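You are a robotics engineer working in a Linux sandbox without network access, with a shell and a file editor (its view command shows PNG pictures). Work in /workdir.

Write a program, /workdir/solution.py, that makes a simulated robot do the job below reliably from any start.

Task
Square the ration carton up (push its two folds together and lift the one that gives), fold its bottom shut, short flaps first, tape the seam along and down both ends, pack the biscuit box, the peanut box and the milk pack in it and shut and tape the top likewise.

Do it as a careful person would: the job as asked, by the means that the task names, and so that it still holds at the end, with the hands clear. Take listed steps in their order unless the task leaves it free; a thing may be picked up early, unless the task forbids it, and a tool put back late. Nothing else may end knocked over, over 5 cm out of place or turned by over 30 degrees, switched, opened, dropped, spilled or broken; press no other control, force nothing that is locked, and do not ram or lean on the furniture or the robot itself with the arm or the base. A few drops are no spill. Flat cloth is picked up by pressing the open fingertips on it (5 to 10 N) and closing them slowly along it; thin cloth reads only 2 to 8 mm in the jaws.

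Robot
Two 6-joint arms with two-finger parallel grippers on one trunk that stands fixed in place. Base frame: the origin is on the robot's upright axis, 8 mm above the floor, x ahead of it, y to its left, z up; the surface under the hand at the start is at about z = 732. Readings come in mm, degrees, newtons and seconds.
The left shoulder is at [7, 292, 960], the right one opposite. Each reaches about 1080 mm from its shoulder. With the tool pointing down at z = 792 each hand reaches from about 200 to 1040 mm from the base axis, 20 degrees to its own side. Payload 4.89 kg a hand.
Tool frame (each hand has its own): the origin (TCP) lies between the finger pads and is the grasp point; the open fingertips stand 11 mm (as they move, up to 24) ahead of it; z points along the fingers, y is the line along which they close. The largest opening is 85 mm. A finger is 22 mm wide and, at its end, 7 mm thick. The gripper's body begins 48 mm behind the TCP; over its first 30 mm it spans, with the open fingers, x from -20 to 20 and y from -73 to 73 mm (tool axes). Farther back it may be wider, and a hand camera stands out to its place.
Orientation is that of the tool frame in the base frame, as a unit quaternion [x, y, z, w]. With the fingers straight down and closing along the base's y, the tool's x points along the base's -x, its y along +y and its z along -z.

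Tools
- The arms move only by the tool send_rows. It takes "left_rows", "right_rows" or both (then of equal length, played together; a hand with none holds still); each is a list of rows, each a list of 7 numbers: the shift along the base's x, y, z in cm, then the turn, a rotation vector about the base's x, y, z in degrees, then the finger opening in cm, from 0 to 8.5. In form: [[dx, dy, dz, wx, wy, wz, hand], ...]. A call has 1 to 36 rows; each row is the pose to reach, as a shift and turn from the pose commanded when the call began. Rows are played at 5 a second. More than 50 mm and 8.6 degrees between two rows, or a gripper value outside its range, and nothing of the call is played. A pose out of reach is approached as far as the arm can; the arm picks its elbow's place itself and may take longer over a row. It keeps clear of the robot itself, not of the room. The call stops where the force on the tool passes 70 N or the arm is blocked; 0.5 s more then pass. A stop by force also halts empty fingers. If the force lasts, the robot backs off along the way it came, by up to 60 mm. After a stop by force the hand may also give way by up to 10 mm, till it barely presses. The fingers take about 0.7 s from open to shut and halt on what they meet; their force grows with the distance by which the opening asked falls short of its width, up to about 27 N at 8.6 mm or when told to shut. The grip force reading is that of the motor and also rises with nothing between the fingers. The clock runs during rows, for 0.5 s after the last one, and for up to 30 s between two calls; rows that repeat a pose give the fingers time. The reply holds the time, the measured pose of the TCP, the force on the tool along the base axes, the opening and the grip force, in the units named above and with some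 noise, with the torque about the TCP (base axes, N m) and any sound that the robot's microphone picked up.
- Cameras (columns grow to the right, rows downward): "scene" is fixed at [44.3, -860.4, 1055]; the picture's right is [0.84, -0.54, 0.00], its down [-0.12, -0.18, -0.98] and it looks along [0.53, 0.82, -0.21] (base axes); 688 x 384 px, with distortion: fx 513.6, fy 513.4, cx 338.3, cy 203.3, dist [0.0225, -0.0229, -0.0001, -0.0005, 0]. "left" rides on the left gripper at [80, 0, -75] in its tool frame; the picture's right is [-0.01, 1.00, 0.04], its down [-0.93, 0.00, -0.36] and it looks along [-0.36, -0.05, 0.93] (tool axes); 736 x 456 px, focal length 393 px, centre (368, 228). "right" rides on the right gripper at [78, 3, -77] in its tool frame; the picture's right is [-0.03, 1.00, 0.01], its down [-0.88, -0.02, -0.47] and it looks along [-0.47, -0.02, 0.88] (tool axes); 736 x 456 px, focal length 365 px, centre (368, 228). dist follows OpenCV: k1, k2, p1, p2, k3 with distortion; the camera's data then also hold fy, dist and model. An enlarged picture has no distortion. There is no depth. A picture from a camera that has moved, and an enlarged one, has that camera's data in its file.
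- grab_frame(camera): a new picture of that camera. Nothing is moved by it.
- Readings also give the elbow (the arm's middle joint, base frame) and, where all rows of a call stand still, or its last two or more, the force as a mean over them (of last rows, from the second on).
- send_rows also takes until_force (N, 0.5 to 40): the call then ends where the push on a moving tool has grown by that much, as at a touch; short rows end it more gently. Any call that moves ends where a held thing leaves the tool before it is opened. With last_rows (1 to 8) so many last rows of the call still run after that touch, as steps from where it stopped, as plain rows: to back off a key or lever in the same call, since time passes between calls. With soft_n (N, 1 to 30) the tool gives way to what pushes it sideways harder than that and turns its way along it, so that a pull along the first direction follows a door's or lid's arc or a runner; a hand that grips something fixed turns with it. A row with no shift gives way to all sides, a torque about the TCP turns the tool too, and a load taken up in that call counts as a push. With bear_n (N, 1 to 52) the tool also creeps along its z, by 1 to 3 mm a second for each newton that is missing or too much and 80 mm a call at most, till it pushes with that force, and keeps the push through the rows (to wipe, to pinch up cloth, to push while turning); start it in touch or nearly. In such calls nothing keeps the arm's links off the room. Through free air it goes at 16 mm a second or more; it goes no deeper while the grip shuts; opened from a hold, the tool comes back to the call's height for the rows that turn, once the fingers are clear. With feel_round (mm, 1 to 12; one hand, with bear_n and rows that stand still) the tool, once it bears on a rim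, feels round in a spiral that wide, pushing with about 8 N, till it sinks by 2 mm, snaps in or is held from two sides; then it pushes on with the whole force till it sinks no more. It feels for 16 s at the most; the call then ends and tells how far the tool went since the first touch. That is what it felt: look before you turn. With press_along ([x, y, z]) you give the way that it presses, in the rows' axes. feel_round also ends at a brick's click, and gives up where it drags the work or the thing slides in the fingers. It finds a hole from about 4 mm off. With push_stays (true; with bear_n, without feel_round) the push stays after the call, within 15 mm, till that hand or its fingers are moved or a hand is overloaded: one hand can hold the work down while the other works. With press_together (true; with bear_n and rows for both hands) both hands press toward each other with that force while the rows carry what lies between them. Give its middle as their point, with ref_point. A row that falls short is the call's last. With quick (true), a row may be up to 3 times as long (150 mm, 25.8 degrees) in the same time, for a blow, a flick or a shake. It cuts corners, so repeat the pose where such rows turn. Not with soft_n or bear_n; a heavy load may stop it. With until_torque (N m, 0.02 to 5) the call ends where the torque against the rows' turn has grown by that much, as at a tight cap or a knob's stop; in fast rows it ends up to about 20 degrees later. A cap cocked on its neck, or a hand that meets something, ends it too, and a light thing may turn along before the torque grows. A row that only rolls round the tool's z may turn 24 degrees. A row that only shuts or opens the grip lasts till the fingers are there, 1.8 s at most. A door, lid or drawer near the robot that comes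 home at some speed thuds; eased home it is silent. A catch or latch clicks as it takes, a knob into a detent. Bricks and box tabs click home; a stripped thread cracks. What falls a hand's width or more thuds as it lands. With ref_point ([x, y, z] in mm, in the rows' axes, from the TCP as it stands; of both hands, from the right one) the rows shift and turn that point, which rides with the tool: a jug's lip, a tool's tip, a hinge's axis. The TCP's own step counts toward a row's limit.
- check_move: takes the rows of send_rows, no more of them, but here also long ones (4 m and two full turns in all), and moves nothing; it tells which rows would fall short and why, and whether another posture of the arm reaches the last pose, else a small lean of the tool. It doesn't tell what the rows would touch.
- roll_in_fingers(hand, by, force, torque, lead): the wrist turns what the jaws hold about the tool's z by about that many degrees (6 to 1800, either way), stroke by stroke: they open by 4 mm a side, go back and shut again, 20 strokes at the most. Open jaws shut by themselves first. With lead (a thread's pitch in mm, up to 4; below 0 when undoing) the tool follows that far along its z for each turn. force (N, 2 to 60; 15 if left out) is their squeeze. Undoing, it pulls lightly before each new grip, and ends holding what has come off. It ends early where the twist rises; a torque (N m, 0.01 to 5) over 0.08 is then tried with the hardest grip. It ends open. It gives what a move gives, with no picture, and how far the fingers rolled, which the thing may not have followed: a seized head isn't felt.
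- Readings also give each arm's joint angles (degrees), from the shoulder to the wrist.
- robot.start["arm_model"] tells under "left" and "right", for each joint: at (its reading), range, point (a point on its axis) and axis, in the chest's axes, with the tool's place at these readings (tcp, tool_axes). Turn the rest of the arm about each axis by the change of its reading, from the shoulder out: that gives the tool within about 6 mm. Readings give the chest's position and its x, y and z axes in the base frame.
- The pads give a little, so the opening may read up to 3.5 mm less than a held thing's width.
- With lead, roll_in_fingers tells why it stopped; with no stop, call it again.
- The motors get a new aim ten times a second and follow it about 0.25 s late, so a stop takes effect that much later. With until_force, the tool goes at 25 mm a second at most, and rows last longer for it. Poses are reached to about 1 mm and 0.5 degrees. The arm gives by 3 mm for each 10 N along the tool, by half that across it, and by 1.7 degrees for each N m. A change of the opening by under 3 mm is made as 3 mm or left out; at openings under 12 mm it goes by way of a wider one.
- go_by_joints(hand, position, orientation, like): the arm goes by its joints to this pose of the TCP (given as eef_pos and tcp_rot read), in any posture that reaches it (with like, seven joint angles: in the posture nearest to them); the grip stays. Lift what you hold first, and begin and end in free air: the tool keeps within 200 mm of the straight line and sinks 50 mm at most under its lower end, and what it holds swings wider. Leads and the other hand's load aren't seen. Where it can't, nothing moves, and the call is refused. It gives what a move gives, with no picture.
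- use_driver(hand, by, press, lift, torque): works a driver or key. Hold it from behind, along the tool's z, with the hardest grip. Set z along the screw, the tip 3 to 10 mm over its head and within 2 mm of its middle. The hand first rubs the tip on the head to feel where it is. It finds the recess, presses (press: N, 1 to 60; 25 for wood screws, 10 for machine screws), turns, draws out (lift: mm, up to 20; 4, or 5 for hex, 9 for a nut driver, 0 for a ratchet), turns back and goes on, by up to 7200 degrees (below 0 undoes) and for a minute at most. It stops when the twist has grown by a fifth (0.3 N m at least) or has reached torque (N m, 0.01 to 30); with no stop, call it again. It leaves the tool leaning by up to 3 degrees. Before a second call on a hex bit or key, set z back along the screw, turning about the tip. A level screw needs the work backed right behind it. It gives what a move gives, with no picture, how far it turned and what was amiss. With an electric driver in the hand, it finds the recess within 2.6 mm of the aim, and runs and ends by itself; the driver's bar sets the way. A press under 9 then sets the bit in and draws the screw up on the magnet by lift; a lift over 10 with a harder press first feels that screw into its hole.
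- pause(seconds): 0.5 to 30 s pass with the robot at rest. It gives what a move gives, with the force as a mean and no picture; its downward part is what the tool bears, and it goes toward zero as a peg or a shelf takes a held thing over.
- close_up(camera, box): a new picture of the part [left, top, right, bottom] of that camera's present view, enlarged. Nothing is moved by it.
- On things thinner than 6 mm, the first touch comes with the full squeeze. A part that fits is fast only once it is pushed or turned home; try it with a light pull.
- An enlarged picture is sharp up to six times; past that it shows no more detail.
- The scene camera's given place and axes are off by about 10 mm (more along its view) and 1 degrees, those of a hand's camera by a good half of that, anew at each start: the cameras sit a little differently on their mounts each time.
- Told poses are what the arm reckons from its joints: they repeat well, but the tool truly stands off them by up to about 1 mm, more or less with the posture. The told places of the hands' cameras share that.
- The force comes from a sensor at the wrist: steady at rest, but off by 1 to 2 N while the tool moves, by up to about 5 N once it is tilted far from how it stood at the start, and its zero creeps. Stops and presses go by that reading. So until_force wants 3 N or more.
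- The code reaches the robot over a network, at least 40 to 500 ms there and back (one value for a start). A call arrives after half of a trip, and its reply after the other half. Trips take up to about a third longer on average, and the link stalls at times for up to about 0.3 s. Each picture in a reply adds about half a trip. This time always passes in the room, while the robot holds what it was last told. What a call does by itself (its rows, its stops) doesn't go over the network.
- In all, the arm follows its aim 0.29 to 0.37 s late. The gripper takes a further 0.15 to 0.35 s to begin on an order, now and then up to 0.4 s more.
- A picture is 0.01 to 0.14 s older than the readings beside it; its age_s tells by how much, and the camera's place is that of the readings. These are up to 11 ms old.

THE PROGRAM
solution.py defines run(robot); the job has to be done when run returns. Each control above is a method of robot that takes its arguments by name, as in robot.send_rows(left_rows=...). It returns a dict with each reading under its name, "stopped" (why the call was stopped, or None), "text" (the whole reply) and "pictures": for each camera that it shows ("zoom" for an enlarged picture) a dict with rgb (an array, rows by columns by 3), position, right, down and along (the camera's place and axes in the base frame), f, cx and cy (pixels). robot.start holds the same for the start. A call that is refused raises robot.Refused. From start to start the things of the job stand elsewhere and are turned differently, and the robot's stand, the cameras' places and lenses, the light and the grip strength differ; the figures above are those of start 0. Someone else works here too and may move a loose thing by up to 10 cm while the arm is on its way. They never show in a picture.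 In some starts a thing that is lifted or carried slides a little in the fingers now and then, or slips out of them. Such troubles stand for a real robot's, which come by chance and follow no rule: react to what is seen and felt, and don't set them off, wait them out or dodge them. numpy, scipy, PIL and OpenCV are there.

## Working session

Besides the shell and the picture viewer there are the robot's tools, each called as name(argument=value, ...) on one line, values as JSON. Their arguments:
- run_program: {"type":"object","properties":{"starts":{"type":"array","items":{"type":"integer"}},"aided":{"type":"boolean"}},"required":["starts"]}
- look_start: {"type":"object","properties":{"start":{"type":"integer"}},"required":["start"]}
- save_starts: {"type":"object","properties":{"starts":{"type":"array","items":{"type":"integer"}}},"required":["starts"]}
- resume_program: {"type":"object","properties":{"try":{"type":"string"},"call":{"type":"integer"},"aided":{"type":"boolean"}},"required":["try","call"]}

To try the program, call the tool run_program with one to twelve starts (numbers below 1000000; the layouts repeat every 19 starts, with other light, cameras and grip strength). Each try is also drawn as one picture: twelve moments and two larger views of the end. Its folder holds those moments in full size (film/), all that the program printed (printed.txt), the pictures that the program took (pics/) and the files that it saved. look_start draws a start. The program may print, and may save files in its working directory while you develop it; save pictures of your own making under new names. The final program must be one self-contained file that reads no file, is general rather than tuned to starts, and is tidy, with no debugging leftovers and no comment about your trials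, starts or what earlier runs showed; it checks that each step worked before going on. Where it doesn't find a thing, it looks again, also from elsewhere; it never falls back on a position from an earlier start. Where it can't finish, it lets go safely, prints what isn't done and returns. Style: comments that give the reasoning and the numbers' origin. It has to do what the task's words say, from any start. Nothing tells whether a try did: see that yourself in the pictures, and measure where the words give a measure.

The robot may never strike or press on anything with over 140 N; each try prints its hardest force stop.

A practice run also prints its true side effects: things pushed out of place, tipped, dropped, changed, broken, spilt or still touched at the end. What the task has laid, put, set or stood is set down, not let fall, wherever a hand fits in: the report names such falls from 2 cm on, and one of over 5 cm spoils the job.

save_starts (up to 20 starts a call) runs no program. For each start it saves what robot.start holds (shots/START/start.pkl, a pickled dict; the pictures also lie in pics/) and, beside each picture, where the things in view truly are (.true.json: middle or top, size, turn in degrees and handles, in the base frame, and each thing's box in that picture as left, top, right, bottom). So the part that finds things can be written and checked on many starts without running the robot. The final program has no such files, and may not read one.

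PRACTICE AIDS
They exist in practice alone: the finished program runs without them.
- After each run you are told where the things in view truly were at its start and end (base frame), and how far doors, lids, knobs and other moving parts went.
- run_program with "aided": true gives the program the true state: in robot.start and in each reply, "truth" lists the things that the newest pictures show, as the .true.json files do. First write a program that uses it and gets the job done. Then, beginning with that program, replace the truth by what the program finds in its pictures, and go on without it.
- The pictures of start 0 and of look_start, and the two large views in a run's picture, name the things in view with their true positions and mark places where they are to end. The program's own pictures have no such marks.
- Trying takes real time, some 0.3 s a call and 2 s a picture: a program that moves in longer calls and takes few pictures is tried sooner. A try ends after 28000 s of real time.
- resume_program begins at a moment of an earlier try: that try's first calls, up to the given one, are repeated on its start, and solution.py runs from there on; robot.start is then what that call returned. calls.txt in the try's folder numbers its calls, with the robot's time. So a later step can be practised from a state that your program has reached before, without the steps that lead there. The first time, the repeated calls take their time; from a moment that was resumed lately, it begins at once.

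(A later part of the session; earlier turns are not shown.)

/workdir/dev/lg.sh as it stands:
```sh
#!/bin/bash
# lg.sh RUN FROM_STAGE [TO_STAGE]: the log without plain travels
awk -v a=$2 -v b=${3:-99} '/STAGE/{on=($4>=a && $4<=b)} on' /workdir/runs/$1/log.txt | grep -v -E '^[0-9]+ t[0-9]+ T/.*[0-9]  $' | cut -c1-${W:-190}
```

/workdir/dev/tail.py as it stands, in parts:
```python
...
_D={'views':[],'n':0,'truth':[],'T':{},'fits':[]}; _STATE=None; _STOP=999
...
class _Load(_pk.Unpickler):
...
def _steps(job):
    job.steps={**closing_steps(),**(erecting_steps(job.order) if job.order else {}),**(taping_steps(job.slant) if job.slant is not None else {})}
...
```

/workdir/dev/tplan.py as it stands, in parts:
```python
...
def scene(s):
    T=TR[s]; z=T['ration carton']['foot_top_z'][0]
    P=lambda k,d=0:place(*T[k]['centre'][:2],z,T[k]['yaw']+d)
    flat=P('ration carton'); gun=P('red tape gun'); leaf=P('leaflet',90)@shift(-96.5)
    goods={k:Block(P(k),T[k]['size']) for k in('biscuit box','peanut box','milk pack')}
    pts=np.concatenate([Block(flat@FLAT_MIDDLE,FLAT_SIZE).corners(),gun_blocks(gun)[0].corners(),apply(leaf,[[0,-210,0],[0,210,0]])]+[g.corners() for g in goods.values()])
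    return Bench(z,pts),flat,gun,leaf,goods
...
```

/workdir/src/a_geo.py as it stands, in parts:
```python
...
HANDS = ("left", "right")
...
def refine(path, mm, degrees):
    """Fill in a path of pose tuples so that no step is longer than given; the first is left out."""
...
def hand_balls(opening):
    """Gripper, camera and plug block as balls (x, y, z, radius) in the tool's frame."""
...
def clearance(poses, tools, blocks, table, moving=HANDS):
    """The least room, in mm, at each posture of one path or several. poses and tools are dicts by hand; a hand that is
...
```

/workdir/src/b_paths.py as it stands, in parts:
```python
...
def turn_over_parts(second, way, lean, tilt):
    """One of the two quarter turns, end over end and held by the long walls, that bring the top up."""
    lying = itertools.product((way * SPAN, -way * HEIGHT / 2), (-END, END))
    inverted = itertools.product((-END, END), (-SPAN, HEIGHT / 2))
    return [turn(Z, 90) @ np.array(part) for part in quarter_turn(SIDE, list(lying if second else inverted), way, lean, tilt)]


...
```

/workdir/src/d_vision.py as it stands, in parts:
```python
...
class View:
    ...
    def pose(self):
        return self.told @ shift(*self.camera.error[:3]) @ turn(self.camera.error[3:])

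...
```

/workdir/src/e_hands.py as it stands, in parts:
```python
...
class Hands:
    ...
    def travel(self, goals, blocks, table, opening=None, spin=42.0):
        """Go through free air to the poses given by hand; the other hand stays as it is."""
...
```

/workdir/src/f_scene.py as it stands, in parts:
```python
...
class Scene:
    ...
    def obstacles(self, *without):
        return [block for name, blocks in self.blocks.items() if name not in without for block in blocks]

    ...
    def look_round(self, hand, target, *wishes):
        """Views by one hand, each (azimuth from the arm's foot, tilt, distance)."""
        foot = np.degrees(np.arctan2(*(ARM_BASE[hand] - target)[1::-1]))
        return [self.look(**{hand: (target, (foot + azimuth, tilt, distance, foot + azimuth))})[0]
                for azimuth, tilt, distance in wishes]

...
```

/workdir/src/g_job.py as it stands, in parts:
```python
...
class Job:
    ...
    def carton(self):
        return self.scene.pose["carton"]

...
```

run_program(starts=[9,0], aided=true)

```text
start 9: the program ran to its end; ended at 253 s after 127 calls; force stops 0; side effects: none; picture: runs/031_start9/film.png
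truly, at the start (base frame, mm): ration carton middle [664.0, -227.0, 739.0], turned -91.0 degrees; biscuit box middle [840.0, 89.0, 756.0], turned -165.0 degrees; ration carton inside top [614.0, -226.0, 811.0], turned -91.0 degrees; peanut box middle [834.0, 228.0, 754.0], turned 133.0 degrees; milk pack middle [739.0, 8.0, 788.0], turned -100.0 degrees; ration carton back bottom flap middle [570.0, -365.0, 748.0], turned to 0.0 degrees (shut 90.0, open 0.0); ration carton right bottom flap middle [573.0, -400.0, 742.0], turned to -0.0 degrees (shut 90.0, open 0.0); ration carton back wall middle [661.0, -367.0, 748.0], turned to 178.0 degrees (shut 90.0, open 0.0); ration carton right wall middle [661.0, -402.0, 742.0], turned to 2.0 degrees (shut 90.0, open 0.0); red tape gun middle [660.0, -577.0, 766.0], turned -25.0 degrees; ration carton right top flap middle [748.0, -403.0, 742.0], turned to -0.0 degrees (shut 90.0, open 0.0); ration carton back top flap middle [753.0, -368.0, 748.0], turned to 0.0 degrees (shut 90.0, open 0.0); ration carton front bottom flap middle [572.0, -225.0, 739.0], turned to 0.0 degrees (shut 90.0, open 0.0); ration carton left bottom flap middle [577.0, -190.0, 746.0], turned to 0.0 degrees (shut 90.0, open 0.0); ration carton left wall middle [664.0, -192.0, 746.0], turned to 2.0 degrees (shut 90.0, open 0.0); ration carton front top flap middle [755.0, -229.0, 739.0], turned to 0.0 degrees (shut 90.0, open 0.0)
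truly, at the end (base frame, mm): ration carton middle [642.0, -234.0, 864.0], turned -13.0 degrees; biscuit box middle [840.0, 89.0, 756.0], turned -165.0 degrees; milk pack middle [739.0, 8.0, 788.0], turned -100.0 degrees; red tape gun middle [660.0, -577.0, 766.0], turned -25.0 degrees; ration carton front bottom flap middle [648.0, -207.0, 943.0], turned to 49.0 degrees (shut 90.0, open 0.0)
truly, parts that move: ration carton back bottom flap turns from 90 (shut) to 0 (open) degrees: 0 at the start, -1.5 to 82.5 on the way, 47.9 at the end; ration carton right bottom flap turns from 90 (shut) to 0 (open) degrees: -0 at the start, -0 to 145.1 on the way, 88.6 at the end; ration carton back wall turns from 90 (shut) to 0 (open) degrees: 178 at the start, 45 to 178 on the way, 92.8 at the end; ration carton right wall turns from 90 (shut) to 0 (open) degrees: 2 at the start, 2 to 135 on the way, 87.2 at the end; ration carton right top flap turns from 90 (shut) to 0 (open) degrees: -0 at the start, -0 to -0 on the way, -0 at the end; ration carton back top flap turns from 90 (shut) to 0 (open) degrees: 0 at the start, -0.1 to 0.2 on the way, 0.2 at the end; ration carton front bottom flap turns from 90 (shut) to 0 (open) degrees: 0 at the start, -1.5 to 84.2 on the way, 49 at the end; ration carton left bottom flap turns from 90 (shut) to 0 (open) degrees: 0 at the start, 0 to 147.1 on the way, 88.8 at the end
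Stopped because an arm did not reach its pose. Not done: take the gun; tape the bottom; return the gun; turn the carton over; open its top; pack the goods; fold the top's short flaps; fold the top's long flaps; take the gun; tape the top; return the gun; look
real 312

start 0: the program ran to its end; ended at 402 s after 190 calls; force stops 0; side effects: none; picture: runs/031_start0/film.png
truly, at the start (base frame, mm): ration carton middle [402.0, -167.0, 733.0], turned -79.0 degrees; biscuit box middle [342.0, 41.0, 752.0], turned 13.0 degrees; ration carton inside top [353.0, -176.0, 805.0], turned -79.0 degrees; peanut box middle [453.0, 114.0, 749.0], turned 12.0 degrees; milk pack middle [620.0, 25.0, 777.0], turned 42.0 degrees; ration carton left top flap middle [481.0, -116.0, 740.0], turned to 0.0 degrees (shut 90.0, open 0.0); ration carton right wall middle [435.0, -339.0, 736.0], turned to 2.0 degrees (shut 90.0, open 0.0); ration carton back wall middle [429.0, -304.0, 742.0], turned to 178.0 degrees (shut 90.0, open 0.0); ration carton right top flap middle [521.0, -322.0, 736.0], turned to -0.0 degrees (shut 90.0, open 0.0); ration carton back top flap middle [518.0, -287.0, 742.0], turned to 0.0 degrees (shut 90.0, open 0.0); ration carton front top flap middle [492.0, -149.0, 733.0], turned to 0.0 degrees (shut 90.0, open 0.0); ration carton right bottom flap middle [350.0, -355.0, 736.0], turned to -0.0 degrees (shut 90.0, open 0.0); ration carton back bottom flap middle [339.0, -321.0, 742.0], turned to 0.0 degrees (shut 90.0, open 0.0); ration carton left wall middle [396.0, -132.0, 740.0], turned to 2.0 degrees (shut 90.0, open 0.0); red tape gun middle [468.0, -621.0, 760.0], turned 32.0 degrees; leaflet middle [784.0, -217.0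, 864.0], turned -95.0 degrees
truly, at the end (base frame, mm): ration carton middle [355.0, -184.0, 840.0], turned 13.0 degrees; biscuit box middle [342.0, 41.0, 752.0], turned 13.0 degrees; ration carton inside top [414.0, -120.0, 838.0], turned 13.0 degrees; peanut box middle [453.0, 114.0, 749.0], turned 12.0 degrees; milk pack middle [620.0, 25.0, 777.0], turned 42.0 degrees; ration carton right top flap middle [447.0, -253.0, 946.0], turned to 1.4 degrees (shut 90.0, open 0.0); ration carton right wall middle [428.0, -167.0, 947.0], turned to 88.2 degrees (shut 90.0, open 0.0); ration carton right bottom flap middle [416.0, -117.0, 911.0], turned to 89.9 degrees (shut 90.0, open 0.0); ration carton back top flap middle [515.0, -241.0, 840.0], turned to 0.6 degrees (shut 90.0, open 0.0); ration carton back bottom flap middle [448.0, -106.0, 841.0], turned to 90.2 degrees (shut 90.0, open 0.0); ration carton back wall middle [495.0, -152.0, 840.0], turned to 91.8 degrees (shut 90.0, open 0.0); ration carton front top flap middle [376.0, -273.0, 840.0], turned to 2.2 degrees (shut 90.0, open 0.0)
truly, parts that move: ration carton left top flap turns from 90 (shut) to 0 (open) degrees: 0 at the start, 0 to 1.2 on the way, 1.2 at the end; ration carton right wall turns from 90 (shut) to 0 (open) degrees: 2 at the start, 2 to 135 on the way, 88.2 at the end; ration carton back wall turns from 90 (shut) to 0 (open) degrees: 178 at the start, 45 to 178 on the way, 91.8 at the end; ration carton right top flap turns from 90 (shut) to 0 (open) degrees: -0 at the start, -0.6 to 1.5 on the way, 1.4 at the end; ration carton back top flap turns from 90 (shut) to 0 (open) degrees: 0 at the start, 0 to 11.8 on the way, 0.6 at the end; ration carton front top flap turns from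 90 (shut) to 0 (open) degrees: 0 at the start, 0 to 2.2 on the way, 2.2 at the end; ration carton right bottom flap turns from 90 (shut) to 0 (open) degrees: -0 at the start, -0 to 145.7 on the way, 89.9 at the end; ration carton back bottom flap turns from 90 (shut) to 0 (open) degrees: 0 at the start, 0 to 90.4 on the way, 90.2 at the end
['rip', 'rip', 'rip', 'rip', 'rip', 'rip', 'rip', 'rip']
Stopped because the carton does not look as it should. Not done: turn the carton over; open its top; pack the goods; fold the top's short flaps; fold the top's long flaps; take the gun; tape the top; return the gun; look
real 505
```

```bash
cd /workdir && dev/lg.sh 031_start9 4 | grep -E "fit locate|= W|raising|reach" | cut -c1-170| awk 'NR<=3 || /raising|reach/'; tail -1 runs/031_start9/log.txt; grep "plan B" runs/031_start0/log.txt; dev/lg.sh 031_start0 7 | grep -v -E "spot|= W-" | head -60
```

```text
89 = W90 B 0 0 0 0 T 0 0 0 0 C[590, -199, 864] y-72.0 t90 M[ 659.  -176.5  864. ]
97 = W81 B 0 0 0 0 T 0 - 0 0 C[638, -234, 864] y-10.0 t90 M[ 660.  -165.5  864. ]
98 # fit locate_carton/slide (660.6 -163.4 737.2 169.8) [82.4  1.   2.   1.2  5.6] 0.76 from (672.0 -168.0 737.2 170.0)
127 t253 T/locate L(-0.1 -0.3 0.9) R(0.5 -0.6 -1.2) w 0.0 0.0  ['right hand out of reach, approached as far as the arm can: row 7 (row 7: joint 6 at its end (1 is at the 
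127 t253 T/locate L(-0.1 -0.3 0.9) R(0.5 -0.6 -1.2) w 0.0 0.0  ['right hand out of reach, approached as far as the arm can: row 7 (row 7: joint 6 at its end (1 is at the shoulder); short by 6.0 mm and 6.0 degrees)']
88 # plan B 18 (528.0 -168.0 731.3 -160.0) 30
117 # STAGE 7 take the gun
121 = W87 B 88 88 48 48 T - 0 - 0 C[508, -98, 858] y-160.0 t90 M[ 529.5 -167.5  858. ]
123 # fit locate/take_gun (466.8 -619.9 731.3 31.8) [] 0.89 from 
125 # fit still_there/hover/take_gun (465.2 -622.3 731.3 31.3) [] 0.77 from (466.8 -619.9 731.3 31.8)
126 t255 take_gun L(-0.7 -1.0 0.5) R(-0.4 -1.3 1.3) w 0.0 49.6  
127 t257 grip/take_gun L(-0.4 -1.1 0.2) R(-0.1 -1.5 1.9) w 0.0 22.1  
127 # raising 80
128 t260 take_gun L(-0.3 -0.7 0.6) R(0.4 3.0 -5.8) w 0.0 22.1  
128 # STAGE 8 tape the bottom
128 # way tape start (80, 0, 28, 72) 33
131 = W87 B 88 88 48 48 T - - - 0 C[508, -98, 858] y-160.0 t90 M[ 529.5 -167.5  858. ]
133 = W87 B 88 88 48 48 T - - - 0 M[ 529.5 -167.5  858. ]
133 # held gun [[-1.6 -2.4  2.5]] 0.47
135 t276 tape L(1.6 -0.1 12.9) R(-1.1 -0.6 -4.9) w 87.1 22.1  
136 t277 tape L(1.9 0.0 14.1) R(-1.0 -0.3 -4.5) w 87.6 22.1  
137 t278 tape L(2.0 -0.6 14.8) R(-1.3 -0.4 -4.8) w 87.6 22.1  
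138 t282 tape L(1.8 -0.4 14.1) R(-1.1 -0.4 -4.0) w 87.6 22.1  
139 t284 tape L(1.3 -0.3 14.3) R(0.1 0.4 -3.6) w 87.6 22.1  
140 t286 press/tape L(0.2 -0.7 14.2) R(2.1 0.4 -3.2) w 87.6 22.1  
141 t290 press/tape L(0.1 -0.9 13.5) R(1.6 0.1 -3.5) w 87.6 22.1  
142 t292 tape L(0.1 -0.6 12.7) R(1.4 0.8 -4.2) w 87.6 22.1  
143 t296 press/tape L(0.4 -0.3 10.5) R(-0.2 0.2 2.3) w 87.6 22.1 rip, rip, rip 
144 t298 tape L(-0.2 -1.5 0.2) R(-0.5 -0.2 -1.8) w 85.2 22.1  ['stopped in row 4 (left hand): the held thing left the tool']
145 t299 carry_on/tape L(-0.5 -1.7 -0.2) R(-0.4 0.5 2.9) w 85.2 22.1  
146 t300 carry_on/tape L(-0.7 -0.8 -0.3) R(-0.3 0.4 2.7) w 85.2 22.1  
148 t310 press/tape L(0.5 -0.9 0.0) R(-1.4 -0.8 2.2) w 85.2 22.1 rip, rip, rip, rip 
148 # way tape end (-40, 35) 23
150 t314 tape L(-1.3 -1.0 0.9) R(-0.6 -0.7 -0.1) w 85.2 22.1  
151 t316 tape L(-2.2 -0.9 13.8) R(-0.7 -0.7 -0.2) w 85.6 22.1  
152 t321 tape L(-1.8 -1.2 13.4) R(-7.0 -2.3 12.9) w 85.6 22.3  
153 t325 press/tape L(-1.7 -1.4 13.3) R(-3.1 -0.8 8.1) w 85.6 33.6 rip 
154 t326 tape L(-1.5 -1.6 13.6) R(-3.5 -1.5 8.8) w 85.6 35.2  
155 t329 tape L(-2.4 -1.3 14.0) R(-1.3 -0.7 -5.4) w 85.6 22.1  
156 t331 tape L(-2.4 -0.8 0.1) R(-1.5 -0.4 -5.1) w 85.2 22.1  
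156 # STAGE 9 return the gun
156 # raising 80
157 t335 T/return_gun L(-0.3 -0.4 0.1) R(0.7 3.2 -4.1) w 85.2 22.1 snap 
158 t341 return_gun L(-0.2 -1.2 0.6) R(0.2 -1.1 -2.6) w 85.2 22.1  
159 t342 touch/return_gun L(-0.9 -0.6 0.2) R(-0.2 -1.7 -2.9) w 85.2 22.1  ['stopped in row 3 (right hand): touch']
160 t344 grip/return_gun L(-0.9 -1.0 0.1) R(-0.7 -1.4 0.6) w 85.2 50.9  
161 t345 return_gun L(-0.5 -0.7 0.2) R(0.3 -1.2 0.0) w 85.2 50.9  
161 # STAGE 10 turn the carton over
163 = W87 B 90 90 90 90 T - 0 1 0 C[506, -98, 858] y-160.0 t90 M[ 528.5 -167.   858. ]
164 # fit locate_carton/turn_over (526.7 -167.1 731.3 -160.3) [87.1 89.6 90.  86.8 78.5] 0.63 from (529.0 -166.7 731.3 -159.7)
166 = W87 B 90 90 90 90 T 0 0 - 0 C[506, -98, 858] y-160.0 t90 M[ 528.5 -167.   858. ]
166 # way over (-1, 12, 33) 22
168 = W87 B 90 90 90 90 T 0 0 - 0 C[500, -138, 733] y-166.0 t0 M[ 497. -139.  805.]
169 = W87 B 90 90 90 90 T 0 0 2 0 C[500, -138, 733] y-166.0 t0 M[ 497. -139.  805.]
169 # fit still_there/hover/turn_over (522.7 -169.2 731.3 -160.5) [87.1 89.6 90.  86.8 78.5] 0.10 from (526.7 -167.1 731.3 -160.3)
170 t362 roll/turn_over L(-1.5 -0.2 0.8) R(-1.0 -2.1 0.4) w 70.3 70.8  
171 t364 roll/turn_over L(-3.4 7.8 -0.3) R(0.3 -9.8 1.9) w 70.8 70.8  
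172 t365 roll/turn_over L(-4.0 9.9 -1.3) R(0.3 -12.4 2.7) w 71.2 70.8  
173 t370 roll/turn_over L(-5.9 5.8 -1.4) R(4.4 -4.3 0.6) w 70.8 70.8  
174 t372 roll/turn_over L(-6.1 6.6 -1.4) R(4.6 -3.8 0.2) w 70.8 70.8  
175 t374 roll/turn_over L(-1.4 -1.1 0.6) R(0.3 2.0 -0.8) w 70.3 70.8  
176 t378 roll/turn_over L(-1.9 0.1 0.1) R(-1.0 -2.6 0.4) w 70.3 70.8  
177 t381 roll/turn_over L(-10.0 21.6 -2.4) R(5.7 -22.6 8.7) w 72.8 76.0  
178 t383 roll/turn_over L(-3.3 2.7 -2.2) R(0.8 -5.2 1.1) w 71.2 72.8  ['stopped in row 4 (right hand): the held thing left the tool']
179 t387 carry_on/roll/turn_over L(-14.2 11.0 0.0) R(11.7 -9.3 -1.4) w 72.5 75.6  
180 t389 roll/turn_over L(-13.7 10.7 0.4) R(12.0 -9.2 -1.5) w 72.5 75.6  
```

View /workdir/runs/031_start0/film.png

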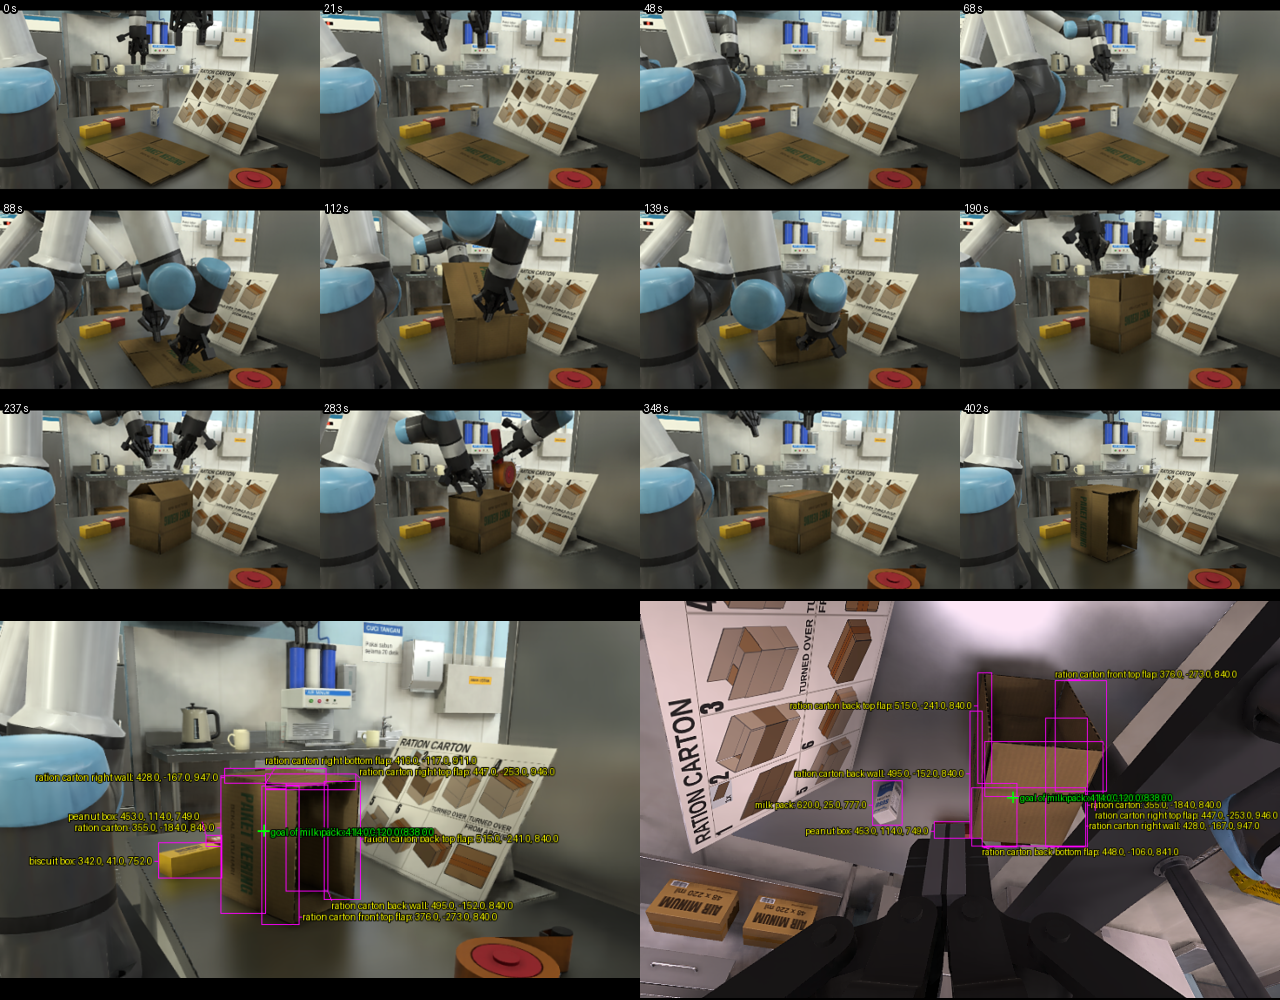

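```bash
cd /workdir && export OMP_NUM_THREADS=1; cat > /tmp/r.py <<'EOF'
exec(open('/workdir/dev/off.py').read()); exec(open('/workdir/dev/tail.py').read())
_LOG=open('/dev/null','w')
def load(run,k):
    u=_Load(open('runs/%s/state%02d.pkl'%(run,k),'rb')); u.robot=None; d=u.load()[2]; job=Job.__new__(Job); job.__dict__.update(d); _steps(job); _D['job']=job
    return job,pickle.load(open('runs/%s/views.pkl'%run,'rb'))
EOF
cp /tmp/r.py dev/st.py; python3 - <<'EOF'
exec(open('/workdir/dev/st.py').read())
job,D=load('031_start0',10); h=job.hands
h.aim=dict([v for v in D['views'] if v['n']==166][0]['poses']); h.reading.update(left_gripper_width=0,right_gripper_width=0)
def mv(who,path,**k):
    P=np.array(refine([[h.aim[x] for x in who]]+list(path),20,6)); print(len(path),np.round([h.aim[x][:3,3] for x in who]).tolist(),np.round(np.array(path)[:,:,:3,3]).tolist())
    for i,x in enumerate(who): print(x,np.round(clearance({x:P[:,i]},{x:hand_balls(70)},job.scene.obstacles(),job.scene.table)).astype(int))
h.move=mv
job.scene.travel(dict(zip(HANDS,job.carton@turn_over_parts(0,-1,12,33)[0][0])),opening=70)
job,D=load('031_start9',7); h=job.hands
h.aim=dict(D['views'][-1]['poses']); print(D['views'][-1]['n'],len([v for v in D['views'] if 'take_gun' in v['tag']])); h.move=mv; h.view=lambda x:0
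job.scene.look_round('right',job.scene.pose['gun'][:3,3]+30*Z,(-50,38,400))
EOF
```

```text
1 [[522.0, -182.0, 1029.0], [389.0, -619.0, 1114.0]] [[[483.0, -60.0, 932.0], [563.0, -278.0, 932.0]]]
left [72 69 66 64 62 60 58 57 55 54 49 42 35 28 22 18 20 27 30 24 18 12  6  0
 -4 -1  7 14 22 30]
right [105 105 105 105 105 105 103  98  94  91  90  90  91  94  99 102  90  78
  65  61  66  69  64  58  53  47  42  38  33  29]
126 5
1 [[419.0, 330.0, 1115.0], [670.0, -685.0, 1053.0]] [[[419.0, 330.0, 1114.0], [597.0, -443.0, 1035.0]]]
left [105 105 105 105 105 105 105 105 105 105 105 105 105 105 105 105 105 105
 105 105 105 105 105 105 105 105 105]
right [105 105 105 105 105 105 105 105 105 105 105 105 105 105 105 105 105 105
 105 105 105 105 105 105 105 105 105]
```

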